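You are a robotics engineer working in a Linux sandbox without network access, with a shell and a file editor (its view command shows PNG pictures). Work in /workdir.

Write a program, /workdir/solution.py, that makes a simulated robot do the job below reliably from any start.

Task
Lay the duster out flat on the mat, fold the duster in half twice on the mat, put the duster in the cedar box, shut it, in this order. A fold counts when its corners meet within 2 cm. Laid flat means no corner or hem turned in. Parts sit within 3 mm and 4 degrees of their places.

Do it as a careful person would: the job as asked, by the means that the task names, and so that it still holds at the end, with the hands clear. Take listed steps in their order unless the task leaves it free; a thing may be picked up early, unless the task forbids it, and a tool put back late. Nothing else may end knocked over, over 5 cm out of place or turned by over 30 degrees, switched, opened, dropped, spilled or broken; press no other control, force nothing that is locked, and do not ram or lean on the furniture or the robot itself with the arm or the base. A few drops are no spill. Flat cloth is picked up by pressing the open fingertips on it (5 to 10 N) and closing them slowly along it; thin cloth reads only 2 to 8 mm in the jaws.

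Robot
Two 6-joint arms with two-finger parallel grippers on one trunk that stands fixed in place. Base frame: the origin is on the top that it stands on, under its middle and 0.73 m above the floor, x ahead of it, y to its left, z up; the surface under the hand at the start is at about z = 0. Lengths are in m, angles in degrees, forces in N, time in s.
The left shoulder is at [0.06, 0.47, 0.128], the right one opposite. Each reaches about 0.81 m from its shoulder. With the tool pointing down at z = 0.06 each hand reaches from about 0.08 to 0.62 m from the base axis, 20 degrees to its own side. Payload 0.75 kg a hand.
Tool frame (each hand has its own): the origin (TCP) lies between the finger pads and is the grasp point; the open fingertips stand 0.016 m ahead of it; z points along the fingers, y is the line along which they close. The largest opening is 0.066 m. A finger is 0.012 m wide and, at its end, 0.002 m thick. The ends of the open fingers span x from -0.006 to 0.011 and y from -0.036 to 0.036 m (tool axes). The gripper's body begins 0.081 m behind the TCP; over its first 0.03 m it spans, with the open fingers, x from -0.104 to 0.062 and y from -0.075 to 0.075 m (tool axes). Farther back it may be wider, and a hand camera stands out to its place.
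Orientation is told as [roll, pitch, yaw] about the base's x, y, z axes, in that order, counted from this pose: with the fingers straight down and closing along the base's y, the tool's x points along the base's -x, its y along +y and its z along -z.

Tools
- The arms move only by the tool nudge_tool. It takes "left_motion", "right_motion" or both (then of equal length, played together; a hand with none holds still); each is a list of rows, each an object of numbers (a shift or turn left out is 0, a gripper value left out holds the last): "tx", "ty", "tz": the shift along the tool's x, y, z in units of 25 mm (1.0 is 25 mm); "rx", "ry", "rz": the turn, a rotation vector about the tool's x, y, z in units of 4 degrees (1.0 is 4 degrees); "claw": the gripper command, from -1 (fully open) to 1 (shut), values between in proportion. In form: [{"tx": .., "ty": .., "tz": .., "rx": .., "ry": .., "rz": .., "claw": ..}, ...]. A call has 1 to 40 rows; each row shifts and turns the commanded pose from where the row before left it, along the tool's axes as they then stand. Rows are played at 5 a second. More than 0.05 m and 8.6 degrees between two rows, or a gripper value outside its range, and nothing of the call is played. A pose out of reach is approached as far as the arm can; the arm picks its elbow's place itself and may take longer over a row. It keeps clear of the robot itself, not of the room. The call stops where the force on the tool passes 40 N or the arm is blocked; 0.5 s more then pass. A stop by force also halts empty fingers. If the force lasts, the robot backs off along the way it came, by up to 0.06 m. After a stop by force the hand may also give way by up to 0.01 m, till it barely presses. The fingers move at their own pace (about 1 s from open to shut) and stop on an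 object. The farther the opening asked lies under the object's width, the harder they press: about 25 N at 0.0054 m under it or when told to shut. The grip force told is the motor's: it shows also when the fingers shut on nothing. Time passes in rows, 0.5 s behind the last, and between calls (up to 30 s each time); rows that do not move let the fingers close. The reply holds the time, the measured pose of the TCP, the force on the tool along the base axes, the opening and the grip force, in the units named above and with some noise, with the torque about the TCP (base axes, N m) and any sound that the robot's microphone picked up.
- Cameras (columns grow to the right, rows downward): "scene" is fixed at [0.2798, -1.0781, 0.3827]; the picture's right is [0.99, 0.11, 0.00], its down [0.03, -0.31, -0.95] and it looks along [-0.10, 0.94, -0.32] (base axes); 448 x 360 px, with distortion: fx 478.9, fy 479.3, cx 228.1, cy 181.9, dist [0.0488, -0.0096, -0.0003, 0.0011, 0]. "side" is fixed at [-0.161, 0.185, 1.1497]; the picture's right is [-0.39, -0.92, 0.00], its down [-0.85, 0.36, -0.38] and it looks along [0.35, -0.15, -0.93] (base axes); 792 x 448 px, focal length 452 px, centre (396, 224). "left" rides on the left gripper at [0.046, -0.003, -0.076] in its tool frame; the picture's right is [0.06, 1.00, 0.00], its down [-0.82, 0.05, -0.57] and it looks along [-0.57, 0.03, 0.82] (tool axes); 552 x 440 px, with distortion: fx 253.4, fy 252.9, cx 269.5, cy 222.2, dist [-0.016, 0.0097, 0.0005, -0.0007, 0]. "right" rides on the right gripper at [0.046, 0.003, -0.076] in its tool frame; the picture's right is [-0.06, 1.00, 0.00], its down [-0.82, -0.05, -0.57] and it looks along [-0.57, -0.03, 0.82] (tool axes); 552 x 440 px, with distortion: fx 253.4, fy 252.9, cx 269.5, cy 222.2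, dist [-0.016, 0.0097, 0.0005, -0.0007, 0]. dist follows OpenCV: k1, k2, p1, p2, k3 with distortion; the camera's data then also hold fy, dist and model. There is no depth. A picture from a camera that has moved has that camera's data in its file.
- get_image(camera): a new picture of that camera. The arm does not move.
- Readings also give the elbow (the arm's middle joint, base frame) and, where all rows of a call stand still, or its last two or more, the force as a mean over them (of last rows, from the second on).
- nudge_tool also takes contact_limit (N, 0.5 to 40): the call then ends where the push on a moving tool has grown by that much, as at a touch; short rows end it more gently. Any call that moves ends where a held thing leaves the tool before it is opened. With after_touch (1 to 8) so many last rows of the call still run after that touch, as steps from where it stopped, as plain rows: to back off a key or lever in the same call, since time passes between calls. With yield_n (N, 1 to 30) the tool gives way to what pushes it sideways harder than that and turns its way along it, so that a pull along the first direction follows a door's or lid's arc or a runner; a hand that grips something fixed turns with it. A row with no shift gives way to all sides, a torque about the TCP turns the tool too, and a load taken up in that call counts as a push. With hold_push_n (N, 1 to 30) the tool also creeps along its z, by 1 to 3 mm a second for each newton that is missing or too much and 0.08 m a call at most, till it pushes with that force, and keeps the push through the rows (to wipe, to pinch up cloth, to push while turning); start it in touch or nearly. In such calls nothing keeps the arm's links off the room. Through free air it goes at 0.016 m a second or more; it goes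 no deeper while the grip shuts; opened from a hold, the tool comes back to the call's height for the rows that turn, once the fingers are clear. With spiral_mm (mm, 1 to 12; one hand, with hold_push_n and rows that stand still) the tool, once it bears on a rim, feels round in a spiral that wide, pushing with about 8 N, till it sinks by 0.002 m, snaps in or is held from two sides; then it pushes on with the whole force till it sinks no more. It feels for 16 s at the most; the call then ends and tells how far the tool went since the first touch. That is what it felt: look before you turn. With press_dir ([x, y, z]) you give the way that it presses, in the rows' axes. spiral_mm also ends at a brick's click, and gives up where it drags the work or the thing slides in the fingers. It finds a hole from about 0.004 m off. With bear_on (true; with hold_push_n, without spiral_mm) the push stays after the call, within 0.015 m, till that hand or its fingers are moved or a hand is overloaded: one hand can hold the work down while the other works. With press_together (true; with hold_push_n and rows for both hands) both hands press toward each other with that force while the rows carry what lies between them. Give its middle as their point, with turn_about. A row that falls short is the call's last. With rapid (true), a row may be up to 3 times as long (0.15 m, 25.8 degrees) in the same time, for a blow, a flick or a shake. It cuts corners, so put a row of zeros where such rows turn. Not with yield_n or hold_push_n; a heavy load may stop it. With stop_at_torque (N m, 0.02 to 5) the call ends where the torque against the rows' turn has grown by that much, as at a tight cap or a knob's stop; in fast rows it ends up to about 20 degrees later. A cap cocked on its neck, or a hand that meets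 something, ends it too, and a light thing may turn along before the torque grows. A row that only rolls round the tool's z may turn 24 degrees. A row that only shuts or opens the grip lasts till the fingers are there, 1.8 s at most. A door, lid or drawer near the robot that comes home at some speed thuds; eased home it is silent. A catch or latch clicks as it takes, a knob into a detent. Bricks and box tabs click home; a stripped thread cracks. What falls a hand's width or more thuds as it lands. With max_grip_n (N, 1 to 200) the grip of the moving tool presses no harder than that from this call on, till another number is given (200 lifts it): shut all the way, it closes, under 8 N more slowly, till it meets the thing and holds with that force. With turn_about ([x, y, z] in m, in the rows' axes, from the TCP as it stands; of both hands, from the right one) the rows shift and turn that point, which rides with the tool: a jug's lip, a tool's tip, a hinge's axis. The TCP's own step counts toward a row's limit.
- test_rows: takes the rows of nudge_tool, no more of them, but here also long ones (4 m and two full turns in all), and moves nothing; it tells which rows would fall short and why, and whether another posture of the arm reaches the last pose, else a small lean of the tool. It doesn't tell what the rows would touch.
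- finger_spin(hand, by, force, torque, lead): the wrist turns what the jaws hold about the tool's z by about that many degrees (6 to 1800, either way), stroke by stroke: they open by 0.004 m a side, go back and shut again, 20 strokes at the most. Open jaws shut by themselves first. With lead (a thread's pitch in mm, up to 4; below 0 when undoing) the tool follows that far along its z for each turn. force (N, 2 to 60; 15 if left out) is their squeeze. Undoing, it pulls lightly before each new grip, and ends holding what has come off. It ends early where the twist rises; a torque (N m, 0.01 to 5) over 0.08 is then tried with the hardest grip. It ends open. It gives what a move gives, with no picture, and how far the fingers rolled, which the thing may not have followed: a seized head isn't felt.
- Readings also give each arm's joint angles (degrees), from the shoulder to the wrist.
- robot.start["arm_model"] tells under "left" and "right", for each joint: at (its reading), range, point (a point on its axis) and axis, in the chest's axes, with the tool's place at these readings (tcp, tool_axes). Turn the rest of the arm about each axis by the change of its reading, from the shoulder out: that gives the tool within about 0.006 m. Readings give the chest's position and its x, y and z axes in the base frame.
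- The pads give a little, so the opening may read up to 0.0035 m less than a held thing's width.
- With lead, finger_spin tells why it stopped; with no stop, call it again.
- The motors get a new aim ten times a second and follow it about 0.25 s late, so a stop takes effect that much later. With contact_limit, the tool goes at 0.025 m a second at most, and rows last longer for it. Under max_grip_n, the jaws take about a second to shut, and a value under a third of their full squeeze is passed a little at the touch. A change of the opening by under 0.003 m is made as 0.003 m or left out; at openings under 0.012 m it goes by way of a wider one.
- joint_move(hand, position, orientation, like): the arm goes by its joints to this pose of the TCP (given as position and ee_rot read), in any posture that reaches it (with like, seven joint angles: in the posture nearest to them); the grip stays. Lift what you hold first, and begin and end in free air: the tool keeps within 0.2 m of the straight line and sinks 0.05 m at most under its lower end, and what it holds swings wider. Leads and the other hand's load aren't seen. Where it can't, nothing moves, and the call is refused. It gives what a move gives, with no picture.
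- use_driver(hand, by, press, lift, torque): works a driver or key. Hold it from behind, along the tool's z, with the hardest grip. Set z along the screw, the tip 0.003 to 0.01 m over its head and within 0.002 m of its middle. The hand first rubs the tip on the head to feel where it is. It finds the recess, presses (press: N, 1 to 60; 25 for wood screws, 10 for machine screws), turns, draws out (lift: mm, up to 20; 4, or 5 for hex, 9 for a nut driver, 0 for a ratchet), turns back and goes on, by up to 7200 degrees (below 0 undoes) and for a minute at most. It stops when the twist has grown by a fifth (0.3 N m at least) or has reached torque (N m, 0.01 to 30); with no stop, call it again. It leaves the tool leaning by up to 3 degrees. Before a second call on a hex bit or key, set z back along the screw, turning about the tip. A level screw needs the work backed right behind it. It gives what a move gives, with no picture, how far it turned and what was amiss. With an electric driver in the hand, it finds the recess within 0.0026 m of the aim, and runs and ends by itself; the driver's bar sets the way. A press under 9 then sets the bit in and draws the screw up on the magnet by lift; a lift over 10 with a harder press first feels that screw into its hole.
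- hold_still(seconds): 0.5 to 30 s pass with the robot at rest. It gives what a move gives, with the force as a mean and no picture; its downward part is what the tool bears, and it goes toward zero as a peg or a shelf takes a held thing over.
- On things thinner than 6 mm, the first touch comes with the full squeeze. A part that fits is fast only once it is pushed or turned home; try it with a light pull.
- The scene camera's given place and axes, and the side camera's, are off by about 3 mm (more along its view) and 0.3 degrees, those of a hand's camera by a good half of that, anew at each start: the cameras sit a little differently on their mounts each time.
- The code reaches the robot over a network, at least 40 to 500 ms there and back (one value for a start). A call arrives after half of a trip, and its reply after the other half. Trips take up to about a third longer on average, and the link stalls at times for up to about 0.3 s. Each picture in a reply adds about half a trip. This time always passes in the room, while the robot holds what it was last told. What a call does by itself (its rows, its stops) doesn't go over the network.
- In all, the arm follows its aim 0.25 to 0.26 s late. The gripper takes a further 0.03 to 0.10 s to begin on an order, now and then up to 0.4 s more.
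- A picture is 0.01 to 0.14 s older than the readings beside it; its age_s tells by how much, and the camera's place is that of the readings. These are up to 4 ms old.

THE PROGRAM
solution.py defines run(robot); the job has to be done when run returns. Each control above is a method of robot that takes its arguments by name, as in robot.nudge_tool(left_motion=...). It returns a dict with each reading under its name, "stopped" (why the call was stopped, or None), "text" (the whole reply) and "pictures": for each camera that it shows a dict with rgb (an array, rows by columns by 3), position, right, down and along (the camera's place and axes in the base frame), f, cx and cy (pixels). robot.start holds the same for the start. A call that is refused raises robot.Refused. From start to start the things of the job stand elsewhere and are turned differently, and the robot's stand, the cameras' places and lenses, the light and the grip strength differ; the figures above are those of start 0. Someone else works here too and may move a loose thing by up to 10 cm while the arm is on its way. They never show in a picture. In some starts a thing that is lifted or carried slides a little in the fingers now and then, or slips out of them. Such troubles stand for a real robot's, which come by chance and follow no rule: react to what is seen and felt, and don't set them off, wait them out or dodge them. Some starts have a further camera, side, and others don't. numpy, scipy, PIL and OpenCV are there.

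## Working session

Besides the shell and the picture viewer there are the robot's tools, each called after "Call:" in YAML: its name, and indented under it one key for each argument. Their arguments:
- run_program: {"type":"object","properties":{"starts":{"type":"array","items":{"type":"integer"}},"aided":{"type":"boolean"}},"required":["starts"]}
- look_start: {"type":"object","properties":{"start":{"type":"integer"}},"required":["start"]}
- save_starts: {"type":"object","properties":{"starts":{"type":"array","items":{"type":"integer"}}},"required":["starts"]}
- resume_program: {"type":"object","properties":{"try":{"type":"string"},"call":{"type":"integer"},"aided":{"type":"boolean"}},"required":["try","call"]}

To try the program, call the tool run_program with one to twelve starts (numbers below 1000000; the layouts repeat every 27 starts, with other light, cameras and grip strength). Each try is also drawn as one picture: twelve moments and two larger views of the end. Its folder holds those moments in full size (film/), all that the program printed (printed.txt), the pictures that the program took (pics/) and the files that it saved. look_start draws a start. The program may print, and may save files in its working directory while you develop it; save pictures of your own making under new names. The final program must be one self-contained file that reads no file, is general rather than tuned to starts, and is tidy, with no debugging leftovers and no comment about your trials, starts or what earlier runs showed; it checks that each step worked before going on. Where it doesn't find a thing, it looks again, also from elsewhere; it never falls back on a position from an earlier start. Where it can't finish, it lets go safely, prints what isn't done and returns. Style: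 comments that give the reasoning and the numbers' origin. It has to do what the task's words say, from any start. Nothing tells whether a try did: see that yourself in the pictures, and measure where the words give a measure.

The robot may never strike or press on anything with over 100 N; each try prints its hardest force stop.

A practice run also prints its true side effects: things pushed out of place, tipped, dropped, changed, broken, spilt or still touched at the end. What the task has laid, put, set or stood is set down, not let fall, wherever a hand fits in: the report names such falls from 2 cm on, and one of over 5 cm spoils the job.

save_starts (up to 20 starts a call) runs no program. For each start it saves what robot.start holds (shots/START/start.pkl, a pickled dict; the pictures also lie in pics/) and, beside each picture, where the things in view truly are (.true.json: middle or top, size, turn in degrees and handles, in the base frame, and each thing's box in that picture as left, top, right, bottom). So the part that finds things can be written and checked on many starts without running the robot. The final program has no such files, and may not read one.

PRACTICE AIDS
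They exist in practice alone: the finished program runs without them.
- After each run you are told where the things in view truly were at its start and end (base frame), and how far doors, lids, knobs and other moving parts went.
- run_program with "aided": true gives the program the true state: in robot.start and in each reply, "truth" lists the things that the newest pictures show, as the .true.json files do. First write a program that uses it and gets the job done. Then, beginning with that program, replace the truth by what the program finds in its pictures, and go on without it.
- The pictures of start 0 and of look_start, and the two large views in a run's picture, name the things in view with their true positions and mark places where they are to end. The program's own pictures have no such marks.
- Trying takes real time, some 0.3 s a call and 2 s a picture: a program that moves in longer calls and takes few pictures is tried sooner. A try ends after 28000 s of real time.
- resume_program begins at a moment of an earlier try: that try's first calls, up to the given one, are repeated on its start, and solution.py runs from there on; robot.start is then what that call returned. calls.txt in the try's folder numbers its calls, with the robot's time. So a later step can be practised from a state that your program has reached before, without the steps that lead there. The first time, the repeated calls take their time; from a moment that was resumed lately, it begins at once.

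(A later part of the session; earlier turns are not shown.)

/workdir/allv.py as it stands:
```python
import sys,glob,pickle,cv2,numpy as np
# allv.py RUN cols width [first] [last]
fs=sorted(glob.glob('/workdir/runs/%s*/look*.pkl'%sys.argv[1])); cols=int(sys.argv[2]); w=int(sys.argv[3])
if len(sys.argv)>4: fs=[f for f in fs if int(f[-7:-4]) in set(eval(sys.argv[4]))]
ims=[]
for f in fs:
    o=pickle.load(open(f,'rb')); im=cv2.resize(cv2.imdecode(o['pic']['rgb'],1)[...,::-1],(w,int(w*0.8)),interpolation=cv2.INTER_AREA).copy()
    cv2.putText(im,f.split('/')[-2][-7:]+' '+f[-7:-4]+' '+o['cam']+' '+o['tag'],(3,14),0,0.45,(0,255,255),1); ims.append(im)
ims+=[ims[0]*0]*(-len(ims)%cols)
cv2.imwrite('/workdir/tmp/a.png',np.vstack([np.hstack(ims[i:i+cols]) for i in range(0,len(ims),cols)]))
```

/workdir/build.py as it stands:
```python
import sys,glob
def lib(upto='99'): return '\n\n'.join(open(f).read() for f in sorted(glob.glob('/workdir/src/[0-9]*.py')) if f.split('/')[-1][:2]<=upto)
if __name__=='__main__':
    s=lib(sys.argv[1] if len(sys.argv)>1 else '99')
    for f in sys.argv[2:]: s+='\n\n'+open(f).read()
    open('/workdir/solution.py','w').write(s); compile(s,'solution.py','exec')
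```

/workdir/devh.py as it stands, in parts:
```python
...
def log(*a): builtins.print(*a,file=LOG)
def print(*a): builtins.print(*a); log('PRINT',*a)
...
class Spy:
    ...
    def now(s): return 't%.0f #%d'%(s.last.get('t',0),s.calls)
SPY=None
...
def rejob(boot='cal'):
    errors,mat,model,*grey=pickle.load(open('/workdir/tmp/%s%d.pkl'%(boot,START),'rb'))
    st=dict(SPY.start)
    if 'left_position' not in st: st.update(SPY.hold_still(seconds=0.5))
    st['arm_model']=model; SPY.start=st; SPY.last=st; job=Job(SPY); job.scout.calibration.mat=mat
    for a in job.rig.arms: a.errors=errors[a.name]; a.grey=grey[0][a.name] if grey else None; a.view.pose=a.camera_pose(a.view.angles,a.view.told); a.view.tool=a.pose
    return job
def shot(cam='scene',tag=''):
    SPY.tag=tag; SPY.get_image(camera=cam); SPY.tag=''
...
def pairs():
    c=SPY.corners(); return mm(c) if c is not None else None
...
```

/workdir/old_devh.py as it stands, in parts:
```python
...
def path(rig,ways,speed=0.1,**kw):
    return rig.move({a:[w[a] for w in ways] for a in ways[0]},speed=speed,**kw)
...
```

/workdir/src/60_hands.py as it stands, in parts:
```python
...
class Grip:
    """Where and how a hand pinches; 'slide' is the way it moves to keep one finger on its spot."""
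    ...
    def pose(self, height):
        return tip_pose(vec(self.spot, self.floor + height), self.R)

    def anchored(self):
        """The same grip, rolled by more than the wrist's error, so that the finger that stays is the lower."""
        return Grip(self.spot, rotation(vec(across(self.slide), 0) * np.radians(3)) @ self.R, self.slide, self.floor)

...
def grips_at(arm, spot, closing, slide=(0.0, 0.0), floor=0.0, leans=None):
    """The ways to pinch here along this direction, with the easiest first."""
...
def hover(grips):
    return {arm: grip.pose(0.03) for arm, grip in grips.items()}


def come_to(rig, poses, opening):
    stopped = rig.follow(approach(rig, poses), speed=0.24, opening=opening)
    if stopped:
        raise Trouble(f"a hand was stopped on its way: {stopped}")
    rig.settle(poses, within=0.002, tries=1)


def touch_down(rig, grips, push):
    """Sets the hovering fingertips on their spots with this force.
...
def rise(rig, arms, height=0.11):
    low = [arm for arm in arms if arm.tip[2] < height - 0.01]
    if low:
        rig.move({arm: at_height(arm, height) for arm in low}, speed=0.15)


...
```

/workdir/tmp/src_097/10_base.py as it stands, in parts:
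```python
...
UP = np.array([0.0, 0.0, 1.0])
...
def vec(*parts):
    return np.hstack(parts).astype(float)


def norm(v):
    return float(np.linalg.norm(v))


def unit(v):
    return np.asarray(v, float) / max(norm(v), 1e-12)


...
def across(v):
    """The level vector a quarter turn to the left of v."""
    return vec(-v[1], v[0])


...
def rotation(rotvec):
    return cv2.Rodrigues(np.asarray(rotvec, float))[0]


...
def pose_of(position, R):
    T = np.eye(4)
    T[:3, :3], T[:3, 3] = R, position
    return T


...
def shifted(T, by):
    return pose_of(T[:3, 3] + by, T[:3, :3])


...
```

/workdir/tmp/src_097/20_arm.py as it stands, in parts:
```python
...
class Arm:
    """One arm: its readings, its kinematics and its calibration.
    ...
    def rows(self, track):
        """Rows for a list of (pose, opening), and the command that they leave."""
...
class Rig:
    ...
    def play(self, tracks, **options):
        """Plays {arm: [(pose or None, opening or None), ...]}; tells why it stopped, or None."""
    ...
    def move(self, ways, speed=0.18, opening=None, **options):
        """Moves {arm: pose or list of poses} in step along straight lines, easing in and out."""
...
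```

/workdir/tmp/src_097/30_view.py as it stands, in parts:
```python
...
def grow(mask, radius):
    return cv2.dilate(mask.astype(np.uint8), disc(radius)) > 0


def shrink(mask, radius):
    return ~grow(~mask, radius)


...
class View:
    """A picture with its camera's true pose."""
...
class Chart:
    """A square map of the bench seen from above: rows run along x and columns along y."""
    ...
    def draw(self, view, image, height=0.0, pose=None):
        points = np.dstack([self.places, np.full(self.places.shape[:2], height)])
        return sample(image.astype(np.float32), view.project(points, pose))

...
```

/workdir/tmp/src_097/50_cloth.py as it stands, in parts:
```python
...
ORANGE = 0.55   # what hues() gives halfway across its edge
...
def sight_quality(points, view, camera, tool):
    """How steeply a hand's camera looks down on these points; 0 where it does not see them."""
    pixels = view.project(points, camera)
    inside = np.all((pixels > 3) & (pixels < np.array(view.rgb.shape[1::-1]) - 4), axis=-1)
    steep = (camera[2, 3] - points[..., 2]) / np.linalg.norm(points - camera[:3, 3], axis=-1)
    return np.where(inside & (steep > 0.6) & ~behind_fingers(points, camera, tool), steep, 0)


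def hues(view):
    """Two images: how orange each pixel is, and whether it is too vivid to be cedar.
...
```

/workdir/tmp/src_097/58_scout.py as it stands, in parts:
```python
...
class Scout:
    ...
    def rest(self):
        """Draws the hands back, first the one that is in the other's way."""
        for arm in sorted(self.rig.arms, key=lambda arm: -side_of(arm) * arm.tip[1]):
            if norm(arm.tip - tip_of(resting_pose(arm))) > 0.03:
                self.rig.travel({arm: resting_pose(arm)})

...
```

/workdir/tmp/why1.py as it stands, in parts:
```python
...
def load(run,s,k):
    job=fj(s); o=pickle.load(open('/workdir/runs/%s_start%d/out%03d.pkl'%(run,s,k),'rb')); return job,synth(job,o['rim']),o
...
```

```bash
cd /workdir; cut -c1-220 runs/099_start75/log.txt | tail -n +9; python3 allv.py 099_start75 4 400 "range(3,16)"
```

```text
QUAD 1 iron t263 #10 open 1.00 mid [250, -59] sides [270, 271, 264, 272] diag [379, 383] blunt [1, 5, 26, 5] tip [104, 113, 145, 107] stray 19 true sides [242, 245, 271, 270] diag [381, 345] open 0.96 top 0.023 z[3, 4, 2
 #11 look 5 scene before
STATE before [[109, 66, 1], [351, 54, 23], [393, -188, 4], [122, -204, 3]] t263 #11
 #12 t265.1 l 6 [0.265, 0.2625, 0.2177] [-4.7, 0.6, -50.8] F [6.6, -6.5, 4.3] w 0.0659 0.1   
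PLAN Iron tried 1 tests 1 cpu 0.0 
 #14 t267.6 l 9 [0.3271, 0.0263, 0.0515] [-0.8, 1.9, -42.5] F [0.6, -2.7, 4.2] w 0.0 23.0   
 #15 t268.6 l 2 [0.329, 0.0292, 0.0459] [-0.3, 2.1, -41.6] F [-0.5, 0.8, 3.3] w 0.0 23.6   
 #16 t270.3 l 6 [0.3295, 0.0282, 0.0324] [-0.3, 2.1, -41.5] F [1.68, -3.01, 4.5] w 0.0 23.5   
 #17 t271.9 l 5 [0.3294, 0.0285, 0.0196] [-0.3, 2.2, -41.3] F [1.22, -2.15, 4.34] w 0.0 23.4   
 #18 t273.2 l 4 [0.3295, 0.0285, 0.0191] [-0.3, 2.1, -41.3] F [3.61, -6.16, 7.43] w 0.0 23.8   
 #19 t274.2 l 2 [0.3294, 0.0286, 0.0191] [-0.3, 2.1, -41.3] F [6.6, -11.1, 7.7] w 0.0 24.1   
 #20 t277.2 l 12 [0.3486, 0.0485, 0.0209] [-0.5, 1.5, -40.8] F [8.1, -14.2, 7.9] w 0.0659 0.2 {'hold_push_n': 3.5}  
 #21 t278.9 l 6 [0.3485, 0.055, 0.1084] [0.0, 4.1, -41.9] F [0.1, -0.8, -7.0] w 0.0659 0.0   
ACT iron t279 #21
 #22 look 6 scene ironed
STATE ironed [[108, 65, 1], [368, 74, 21], [393, -188, 4], [122, -204, 3]] t279 #22
 #23 look 7 left ironed
 #26 t281.5 l 7 [0.2697, 0.2667, 0.2166] [-4.3, 1.2, -50.9] F [6.8, -6.2, 2.6] w 0.0659 0.1   
 #26 t281.5 r 7 [0.1897, -0.2036, 0.3099] [-5.1, -9.5, 45.0] F [0.6, 2.1, -5.6] w 0.0659 0.2   
 #27 look 8 right 
 #29 t284.4 r 8 [0.1805, -0.1477, 0.3166] [-4.0, 12.8, 87.7] F [-2.7, -10.4, -8.2] w 0.0659 0.1   
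 #30 look 9 right 
QUAD 2 iron t284 #30 open 1.00 mid [250, -60] sides [271, 273, 257, 270] diag [375, 381] blunt [1, 4, 3, 2] tip [105, 111, 94, 124] stray 5 true sides [260, 263, 271, 269] diag [381, 371] open 0.97 top 0.021 z[3, 4, 21, 
 #31 t286.6 r 7 [0.2716, -0.2824, 0.2179] [-4.1, 2.2, 50.6] F [6.6, 7.0, 3.7] w 0.0659 0.1   
PLAN NoneType tried 5 tests 0 cpu 0.2 
CRASH Traceback (most recent call last):
  File "solution.py", line 2259, in run
    try: main()
         ~~~~^^
  File "solution.py", line 2325, in main
    p=first_feasible(rig,irons(rig,q,i),job.scout.wooden); arm,=p.grips; g=p.grips[arm]
                                                                ^^^^^^^
AttributeError: 'NoneType' object has no attribute 'grips'

END t287 #31
```

View /workdir/tmp/a.png

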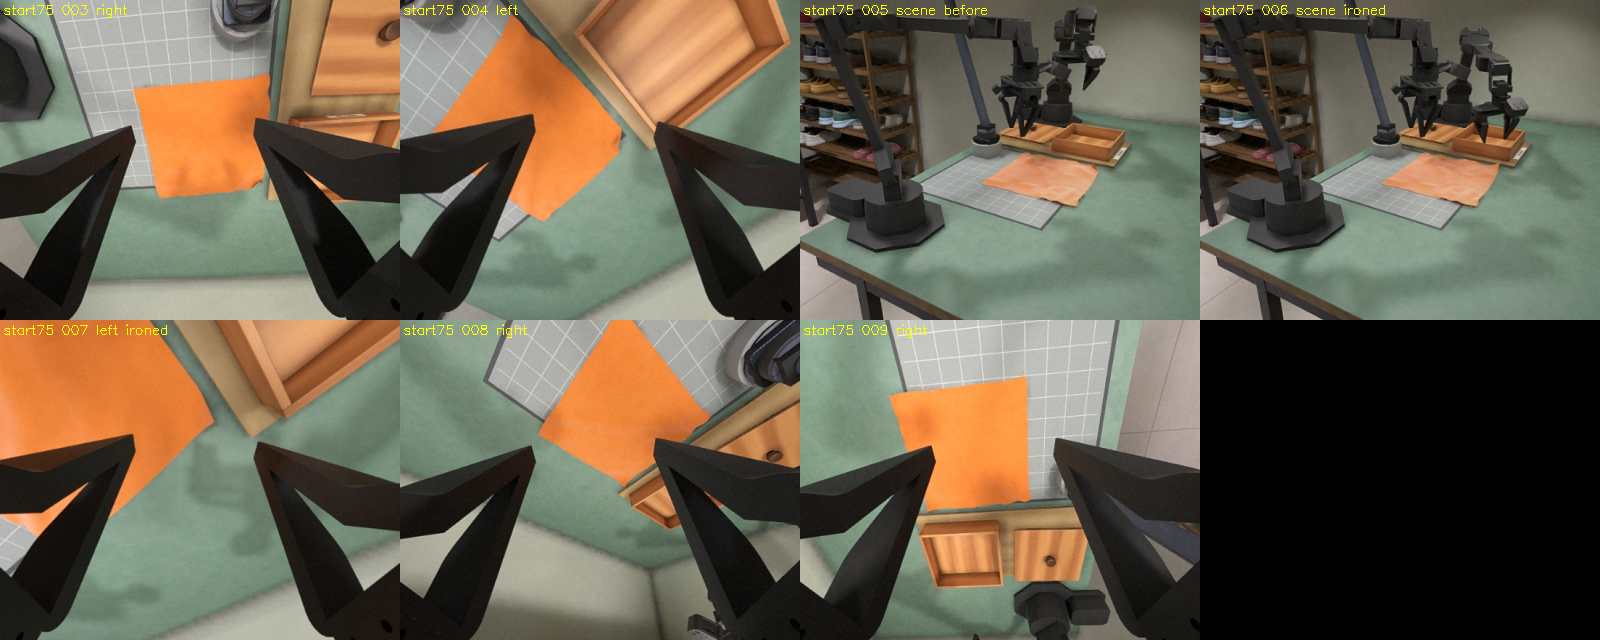

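```bash
cd /workdir && cat > exp.py <<'E'
def main():
    job=rejob(); rig=job.rig; SPY.kind='iron'
    def state(tag,cam='left'):
        shot(cam,tag=tag); log('STATE',tag,pairs(),SPY.now())
    job.scout.rest()
    corner=vec(0.380,0.082); inward=unit(vec(0.122,-0.204)-corner); arm=rig.left
    def go(way,close,dwell):
        g=next(grips_at(arm,corner+way*inward,inward,inward)).anchored(); G={arm:g}
        come_to(rig,hover(G),0.0); touch_down(rig,G,3.5)
        w=way-0.006
        ops=vec(0,np.linspace(0.006,w,7),w)
        rig.play({arm:[(shifted(arm.aim,vec(-g.slide,0)*o/2),o) for o in ops]},hold_push_n=4)
        R=Grip(g.spot,next(grips_at(arm,corner+way*inward,inward,inward)).R).R
        if close:
            a=arm.aim
            rig.move({arm:pose_of(a[:3,3]-0.002*UP,rotation(vec(across(g.slide),0)*np.radians(-3))@a[:3,:3])},speed=0.03)
            rig.play({arm:[(shifted(arm.aim,vec(g.slide,0)*c/2),w-c) for c in vec(np.linspace(0,close,5),close,close)]})
        state('pressing')
        if dwell: SPY.hold_still(seconds=dwell)
        rise(rig,[arm],0.06); state('after %s %s'%(close,dwell))
    go(0.066,0,8)
    go(0.058,0.008,0)
    go(0.058,0.018,0)
    go(0.058,0.032,0)
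E
python3 build.py 99 devh.py exp.py
```

```text
(no output)
```

Call:
resume_program:
  try: "097_start75"
  call: 152
  aided: true

```text
start 75: the program ran to its end; ended at 320 s after 45 calls; force stops 0; side effects: none; picture: runs/100_start75/film.png
truly, at the start (base frame, m): duster middle [0.311, -0.474, 0.015], its own corners [[0.384, -0.542, 0.001], [0.298, -0.567, 0.012], [0.238, -0.379, 0.001], [0.396, -0.423, 0.001]], 38% lying open; mat top [0.158, -0.131, 0.0], turned 90.0 degrees; duster box top [0.288, 0.204, 0.017], turned -180.0 degrees; cedar lid middle [0.058, 0.239, 0.027], turned -92.0 degrees; cedar box middle [0.288, 0.204, 0.035], turned -90.0 degrees; cedar box job board middle [0.183, 0.204, 0.006], turned -90.0 degrees
truly, at the end (base frame, m): duster middle [0.247, -0.066, 0.002], its own corners [[0.107, 0.061, 0.001], [0.366, 0.067, 0.006], [0.388, -0.196, 0.004], [0.117, -0.209, 0.003]], 97% lying open; mat top [0.158, -0.131, 0.0], turned 90.0 degrees; duster box top [0.288, 0.204, 0.017], turned -180.0 degrees; cedar lid middle [0.058, 0.239, 0.027], turned -92.0 degrees; cedar box middle [0.288, 0.204, 0.035], turned -90.0 degrees; cedar box job board middle [0.183, 0.204, 0.006], turned -90.0 degrees
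```

```bash
cd /workdir; grep -E "STATE|CRASH|Error|hold_push|STOP" runs/100_start75/log.txt | cut -c1-220; python3 allv.py 100_start75 4 400 "range(3,11)"
```

```text
 #9 t269.1 l 9 [0.3513, 0.0476, 0.0205] [-0.8, 1.4, -41.3] F [8.4, -13.5, 6.9] w 0.0599 0.8 {'hold_push_n': 4}  
STATE pressing [[109, 66, 1], [376, 75, 3], [393, -188, 4], [122, -204, 3]] t269 #10
STATE after 0 8 [[109, 66, 1], [369, 74, 21], [393, -188, 4], [122, -204, 3]] t279 #13
 #18 t287.3 l 9 [0.3515, 0.0503, 0.0203] [-0.8, 1.4, -41.5] F [7.3, -12.9, 7.4] w 0.0517 1.0 {'hold_push_n': 4}  
STATE pressing [[109, 66, 1], [369, 72, 0], [393, -188, 4], [122, -204, 3]] t290 #21
STATE after 0.008 0 [[109, 66, 1], [372, 79, 12], [393, -188, 4], [122, -204, 3]] t292 #23
 #29 t301.3 l 9 [0.3533, 0.0494, 0.0204] [-0.8, 1.5, -41.2] F [8.1, -13.4, 7.8] w 0.0517 0.1 {'hold_push_n': 4}  
STATE pressing [[109, 66, 1], [364, 68, 0], [393, -188, 4], [122, -204, 3]] t304 #32
STATE after 0.018 0 [[109, 66, 1], [371, 78, 5], [393, -188, 4], [122, -204, 3]] t306 #34
 #40 t315.5 l 9 [0.3524, 0.0506, 0.0204] [-0.7, 1.2, -41.3] F [7.9, -11.9, 9.6] w 0.0517 0.3 {'hold_push_n': 4}  
STATE pressing [[109, 66, 1], [354, 59, 1], [393, -188, 4], [122, -204, 3]] t318 #43
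STATE after 0.032 0 [[109, 66, 1], [368, 75, 6], [393, -188, 4], [122, -204, 3]] t320 #45
```

View /workdir/tmp/a.png

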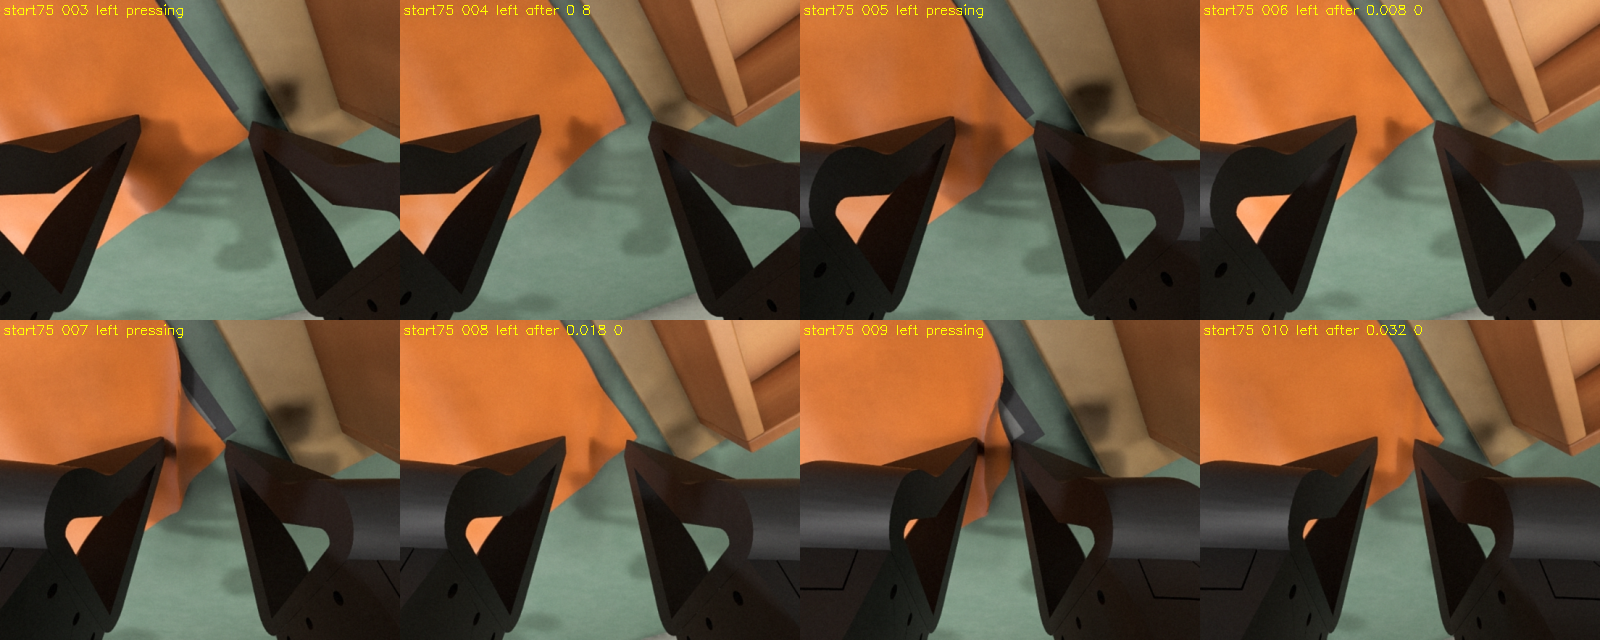

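```bash
cd /workdir && cat > tmp/raise.py <<'E'
import sys,glob,pickle,numpy as np
sys.path.insert(0,'/workdir/tmp'); sys.path.insert(0,'/workdir')
import build; exec(build.lib())
class A: pass
def view_of_look(f):
    d=pickle.load(open(f,'rb')); st=dict(d['read']); st['arm_model']=d['model']
    if 'chest position' not in st: return None
    a=Arm(d['cam'],st); a.errors=d['errors'][d['cam']]; a.grey=d['grey'][d['cam']]
    pic=dict(d['pic']); pic['rgb']=cv2.imdecode(pic['rgb'],1)
    return View(pic,a)
def height(views,corner,out):
    chart=Chart(corner,0.12,0.001); rows=[]
    for v in views:
        pts=np.pad(Chart(corner-0.01*out,0.05,0.01).places,((0,0),(0,0),(0,1)))
        if sight_quality(pts,v,v.pose,v.tool).min()==0: continue
        cloth=chart.draw(v,hues(v)[0],0.003)>ORANGE
        places=chart.places[grow(shrink(cloth,1),1)]-corner
        places=places[places[:,1]+corner[1]<0.08]
        if not len(places): continue
        reach=places@out; tip=places[reach>reach.max()-0.0015].mean(0)
        slant=(tip+corner-v.pose[:2,3])/v.pose[2,3]
        rows.append((tip,slant))
    if len(rows)<2: return None,len(rows),0
    T=np.array([r[0] for r in rows]); S=np.array([r[1] for r in rows]); T=T-T.mean(0); S=S-S.mean(0)
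    return (T*S).sum()/(S*S).sum()+0.003,len(rows),np.sqrt((S*S).sum()*2)
for run in sys.argv[1:]:
  for d in sorted(glob.glob('/workdir/runs/%s_start*'%run)):
    O=[pickle.load(open(f,'rb')) for f in sorted(glob.glob(d+'/out*.pkl'))]
    for o,n in zip(O,O[1:]):
        if n['tag']=='F1' and o['tag']!='F1':
            views=[view_of_look(d+'/look%03d.pkl'%k) for k in o['looks']]
            q=o['quad']; c=o['truth']; s=[]
            for k in q:
                z=c[np.linalg.norm(c[:,:2]-k,axis=1).argmin(),2]; b=np.linalg.norm(o['rim']-k,axis=1).min()
                h,m,base=height(views,k,unit(k-q.mean(0)))
                s.append('z%2d b%d est %s n%d base%.1f'%(z*1000,b*1000,'--' if h is None else '%2d'%(h*1000),m,base))
            print(d.split('/')[-1],len(views),' | '.join(s))
E
python3 tmp/raise.py 091 095 097; cat src/30_view.py
```

```text
091_start49 6 z 3 b7 est  3 n3 base0.9 | z 1 b5 est  4 n3 base0.9 | z 9 b0 est  8 n2 base0.6 | z 6 b1 est  6 n4 base1.0
091_start50 5 z 1 b2 est -2 n2 base0.6 | z 1 b6 est  0 n3 base1.0 | z 6 b6 est  4 n3 base1.2 | z 4 b4 est  3 n2 base0.4
091_start51 6 z 6 b0 est  3 n3 base0.9 | z 2 b6 est  1 n4 base1.3 | z 1 b4 est  0 n3 base1.2 | z 1 b3 est  2 n2 base0.4
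091_start52 5 z 1 b2 est  2 n3 base0.6 | z 1 b2 est  1 n3 base0.8 | z 6 b4 est  3 n3 base0.5 | z 2 b3 est -- n1 base0.0
091_start53 6 z12 b6 est  4 n2 base0.3 | z 1 b3 est  0 n4 base1.1 | z 1 b2 est  0 n5 base1.2 | z 1 b1 est -1 n3 base0.7
091_start54 6 z 3 b2 est  1 n3 base0.9 | z 2 b2 est  1 n4 base1.3 | z10 b5 est  9 n3 base1.2 | z 1 b1 est  2 n2 base0.4
091_start56 6 z20 b8 est 15 n4 base1.0 | z 1 b3 est  0 n4 base1.1 | z 4 b2 est  5 n4 base1.1 | z 1 b6 est -1 n3 base0.7
091_start57 5 z 4 b3 est  1 n2 base0.5 | z 3 b2 est  4 n2 base0.7 | z 1 b0 est  3 n3 base1.1 | z 7 b5 est  6 n2 base0.5
091_start58 6 z 3 b1 est  2 n3 base0.8 | z 1 b6 est 53 n3 base1.0 | z 1 b5 est -3 n2 base0.2 | z 1 b3 est  1 n3 base0.6
091_start58 6 z 5 b1 est  4 n3 base0.9 | z 2 b3 est  1 n3 base0.7 | z 4 b0 est  1 n2 base0.4 | z 2 b4 est  0 n2 base0.4
091_start59 6 z 3 b1 est  2 n3 base0.9 | z13 b4 est 10 n4 base1.2 | z 2 b0 est  1 n4 base1.3 | z 1 b0 est -1 n2 base0.4
095_start60 6 z13 b5 est 11 n3 base0.9 | z 8 b5 est  8 n3 base0.9 | z 6 b4 est  1 n3 base0.7 | z 4 b0 est  0 n3 base0.6
095_start61 6 z15 b8 est 13 n3 base0.9 | z 1 b1 est  1 n4 base1.2 | z 5 b2 est  2 n2 base0.4 | z 4 b4 est  3 n3 base0.9
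095_start62 6 z 1 b4 est  3 n3 base0.9 | z 4 b1 est  1 n3 base0.7 | z 1 b4 est  2 n3 base1.1 | z 1 b2 est  3 n3 base0.8
095_start63 6 z 1 b1 est  1 n3 base0.9 | z 9 b6 est  7 n4 base1.1 | z 1 b1 est  1 n4 base1.1 | z 1 b0 est  0 n3 base0.7
095_start65 6 z 1 b5 est  1 n3 base0.9 | z12 b7 est  8 n4 base1.1 | z 2 b1 est  3 n4 base1.1 | z 3 b0 est  2 n3 base0.7
095_start67 6 z 1 b2 est  0 n3 base0.8 | z 4 b7 est  2 n4 base1.2 | z 8 b5 est  6 n3 base0.8 | z12 b8 est  9 n3 base0.6
095_start68 6 z 9 b3 est  5 n2 base0.4 | z 1 b3 est -2 n4 base1.3 | z 1 b2 est  7 n2 base0.9 | z 3 b2 est -2 n3 base0.8
095_start69 6 z10 b7 est -- n1 base0.0 | z 1 b4 est  1 n4 base1.3 | z 2 b0 est -1 n4 base1.3 | z 1 b1 est -- n1 base0.0
095_start71 6 z 1 b2 est  0 n3 base0.9 | z 1 b1 est  1 n3 base0.8 | z 4 b5 est  4 n3 base1.2 | z 1 b3 est  0 n3 base0.8
097_start72 5 z 6 b3 est  6 n2 base0.3 | z 1 b1 est  2 n4 base1.0 | z 1 b5 est  2 n2 base0.2 | z 1 b1 est -- n0 base0.0
097_start74 6 z 3 b1 est  1 n3 base0.9 | z 1 b2 est -1 n2 base0.4 | z 4 b0 est  3 n4 base1.3 | z 1 b1 est -1 n3 base0.7
097_start76 5 z 4 b4 est  2 n2 base0.7 | z 1 b5 est  2 n2 base0.7 | z 1 b5 est -1 n2 base0.3 | z 3 b0 est  0 n2 base0.5
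097_start77 6 z 2 b1 est  2 n2 base0.4 | z 4 b4 est  3 n4 base1.3 | z 1 b5 est  3 n2 base0.6 | z 1 b3 est  5 n2 base0.4
097_start78 6 z 4 b0 est  1 n3 base0.9 | z 1 b5 est  0 n4 base1.2 | z 1 b4 est  0 n4 base1.3 | z 1 b4 est  1 n2 base0.4
097_start79 6 z 1 b0 est  0 n4 base1.0 | z 1 b3 est  0 n4 base1.1 | z 1 b0 est  3 n5 base1.2 | z 1 b3 est  0 n3 base0.7
097_start80 5 z 2 b0 est  0 n2 base0.3 | z 7 b2 est  4 n4 base1.1 | z 2 b1 est  1 n3 base0.7 | z 1 b5 est  1 n3 base0.6
097_start81 6 z 1 b2 est  0 n3 base0.9 | z 1 b4 est  0 n4 base1.2 | z 4 b1 est  4 n5 base1.4 | z 1 b1 est  0 n2 base0.4
097_start82 6 z 1 b2 est  0 n3 base0.9 | z13 b4 est 11 n3 base0.9 | z 3 b3 est  1 n2 base0.3 | z 5 b1 est  4 n3 base0.6
097_start83 4 z 1 b3 est -- n1 base0.0 | z 1 b3 est  0 n2 base0.7 | z 1 b5 est  2 n2 base0.2 | z 1 b2 est -- n1 base0.0
# ---------------------------------------------------------------- pictures

def sample(image, pixels):
    """The image's values at an array of (column, row) places; NaN outside of it."""
    flat = pixels.reshape(-1, 2).astype(np.float32)
    count = len(flat)
    flat = np.vstack([flat, np.zeros((-count % 1000, 2), np.float32)]).reshape(-1, 1000, 2)
    values = cv2.remap(image, flat, None, cv2.INTER_LINEAR, borderValue=(np.nan,) * 3)
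    return values.reshape(-1, *image.shape[2:])[:count].reshape(pixels.shape[:-1] + image.shape[2:])


def disc(radius):
    return cv2.getStructuringElement(cv2.MORPH_ELLIPSE, (2 * radius + 1,) * 2)


def grow(mask, radius):
    return cv2.dilate(mask.astype(np.uint8), disc(radius)) > 0


def shrink(mask, radius):
    return ~grow(~mask, radius)


def blur(image, sigma):
    return cv2.GaussianBlur(image.astype(np.float32), (0, 0), sigma)


class View:
    """A picture with its camera's true pose."""

    def __init__(self, picture, arm=None):
        self.rgb = blur(picture["rgb"], 0.7)
        self.focal = vec(picture["f"], picture.get("fy", picture["f"]))
        self.middle = vec(picture["cx"], picture["cy"])
        self.distortion = vec(picture.get("dist", np.zeros(5)))
        left, _, right = np.linalg.svd(np.array([picture[k] for k in ("right", "down", "along")]).T)
        self.told = self.pose = pose_of(picture["position"], left @ right)
        self.arm = arm
        if arm is not None:
            self.angles, self.tool = arm.angles, arm.pose
            self.pose = arm.camera_pose(self.angles, self.told)

    def project(self, points, pose=None):
        pose = self.pose if pose is None else pose
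        q = (points - pose[:3, 3]) @ pose[:3, :3]
        x, y = (q[..., i] / np.maximum(q[..., 2], 1e-3) for i in (0, 1))
        r2 = np.minimum(x * x + y * y, 3.0)     # the lens model holds within the picture only
        k1, k2, p1, p2, k3 = self.distortion
        k = 1 + r2 * (k1 + r2 * (k2 + r2 * k3))
        bent = np.stack([x * k + 2 * p1 * x * y + p2 * (r2 + 2 * x * x),
                         y * k + 2 * p2 * x * y + p1 * (r2 + 2 * y * y)], -1)
        pixels = np.clip(bent * self.focal + self.middle, -1e4, 1e4)
        return np.where(q[..., 2:] > 1e-3, pixels, -1e4)

    def rays(self, pixels):
        """Directions in the camera's own axes."""
        K = np.array([[self.focal[0], 0, self.middle[0]], [0, self.focal[1], self.middle[1]], [0, 0, 1]])
        flat = cv2.undistortPoints(np.asarray(pixels, float).reshape(-1, 1, 2), K, self.distortion)
        return np.c_[flat.reshape(-1, 2), np.ones(len(flat))]

    def on_level(self, pixels, height=0.0):
        return hit_level(self.pose, self.rays(pixels), height)


def hit_level(pose, rays, height=0.0):
    """Where a camera's rays meet the level at this height."""
    rays = rays @ pose[:3, :3].T
    return pose[:3, 3] + rays * ((height - pose[2, 3]) / np.minimum(rays[:, 2:], -1e-3))


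class Chart:
    """A square map of the bench seen from above: rows run along x and columns along y."""

    def __init__(self, middle, size, cell):
        self.cell = cell
        self.origin = np.asarray(middle[:2], float) - size / 2
        steps = np.arange(round(size / cell) + 1) * cell
        self.places = self.origin + np.stack(np.meshgrid(steps, steps, indexing="ij"), -1)

    def draw(self, view, image, height=0.0, pose=None):
        points = np.dstack([self.places, np.full(self.places.shape[:2], height)])
        return sample(image.astype(np.float32), view.project(points, pose))

    def at(self, layer, places):
        return sample(layer.astype(np.float32), ((places - self.origin) / self.cell)[..., ::-1])
```

```bash
cd /workdir; ls; wc -l src/*; cat exp.py; cat build.py
```

```text
__pycache__
allv.py
build.py
cal.py
calfit.py
cornv.py
crop.py
dev.py
devh.py
exp.py
lag.py
last.sh
mont.py
off.py
offrig.py
old_devh.py
old_devh2.py
outv.py
pick.py
pics
pinv.py
prof.sh
rep.sh
runs
scv.py
sheet.py
shots
show.sh
solution.py
src
start0
t1.py
t2.py
tmp
topv.py
    96 src/10_base.py
   286 src/20_arm.py
    85 src/30_view.py
   172 src/40_mat.py
   172 src/50_cloth.py
   123 src/55_box.py
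   176 src/58_scout.py
   317 src/60_hands.py
   129 src/70_flat.py
   223 src/75_fold.py
    60 src/80_lid.py
   280 src/90_job.py
  2119 total
def main():
    job=rejob(); rig=job.rig; SPY.kind='iron'
    def state(tag,cam='left'):
        shot(cam,tag=tag); log('STATE',tag,pairs(),SPY.now())
    job.scout.rest()
    corner=vec(0.380,0.082); inward=unit(vec(0.122,-0.204)-corner); arm=rig.left
    def go(way,close,dwell):
        g=next(grips_at(arm,corner+way*inward,inward,inward)).anchored(); G={arm:g}
        come_to(rig,hover(G),0.0); touch_down(rig,G,3.5)
        w=way-0.006
        ops=vec(0,np.linspace(0.006,w,7),w)
        rig.play({arm:[(shifted(arm.aim,vec(-g.slide,0)*o/2),o) for o in ops]},hold_push_n=4)
        R=Grip(g.spot,next(grips_at(arm,corner+way*inward,inward,inward)).R).R
        if close:
            a=arm.aim
            rig.move({arm:pose_of(a[:3,3]-0.002*UP,rotation(vec(across(g.slide),0)*np.radians(-3))@a[:3,:3])},speed=0.03)
            rig.play({arm:[(shifted(arm.aim,vec(g.slide,0)*c/2),w-c) for c in vec(np.linspace(0,close,5),close,close)]})
        state('pressing')
        if dwell: SPY.hold_still(seconds=dwell)
        rise(rig,[arm],0.06); state('after %s %s'%(close,dwell))
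    go(0.066,0,8)
    go(0.058,0.008,0)
    go(0.058,0.018,0)
    go(0.058,0.032,0)
import sys,glob
def lib(upto='99'): return '\n\n'.join(open(f).read() for f in sorted(glob.glob('/workdir/src/[0-9]*.py')) if f.split('/')[-1][:2]<=upto)
if __name__=='__main__':
    s=lib(sys.argv[1] if len(sys.argv)>1 else '99')
    for f in sys.argv[2:]: s+='\n\n'+open(f).read()
    open('/workdir/solution.py','w').write(s); compile(s,'solution.py','exec')
```

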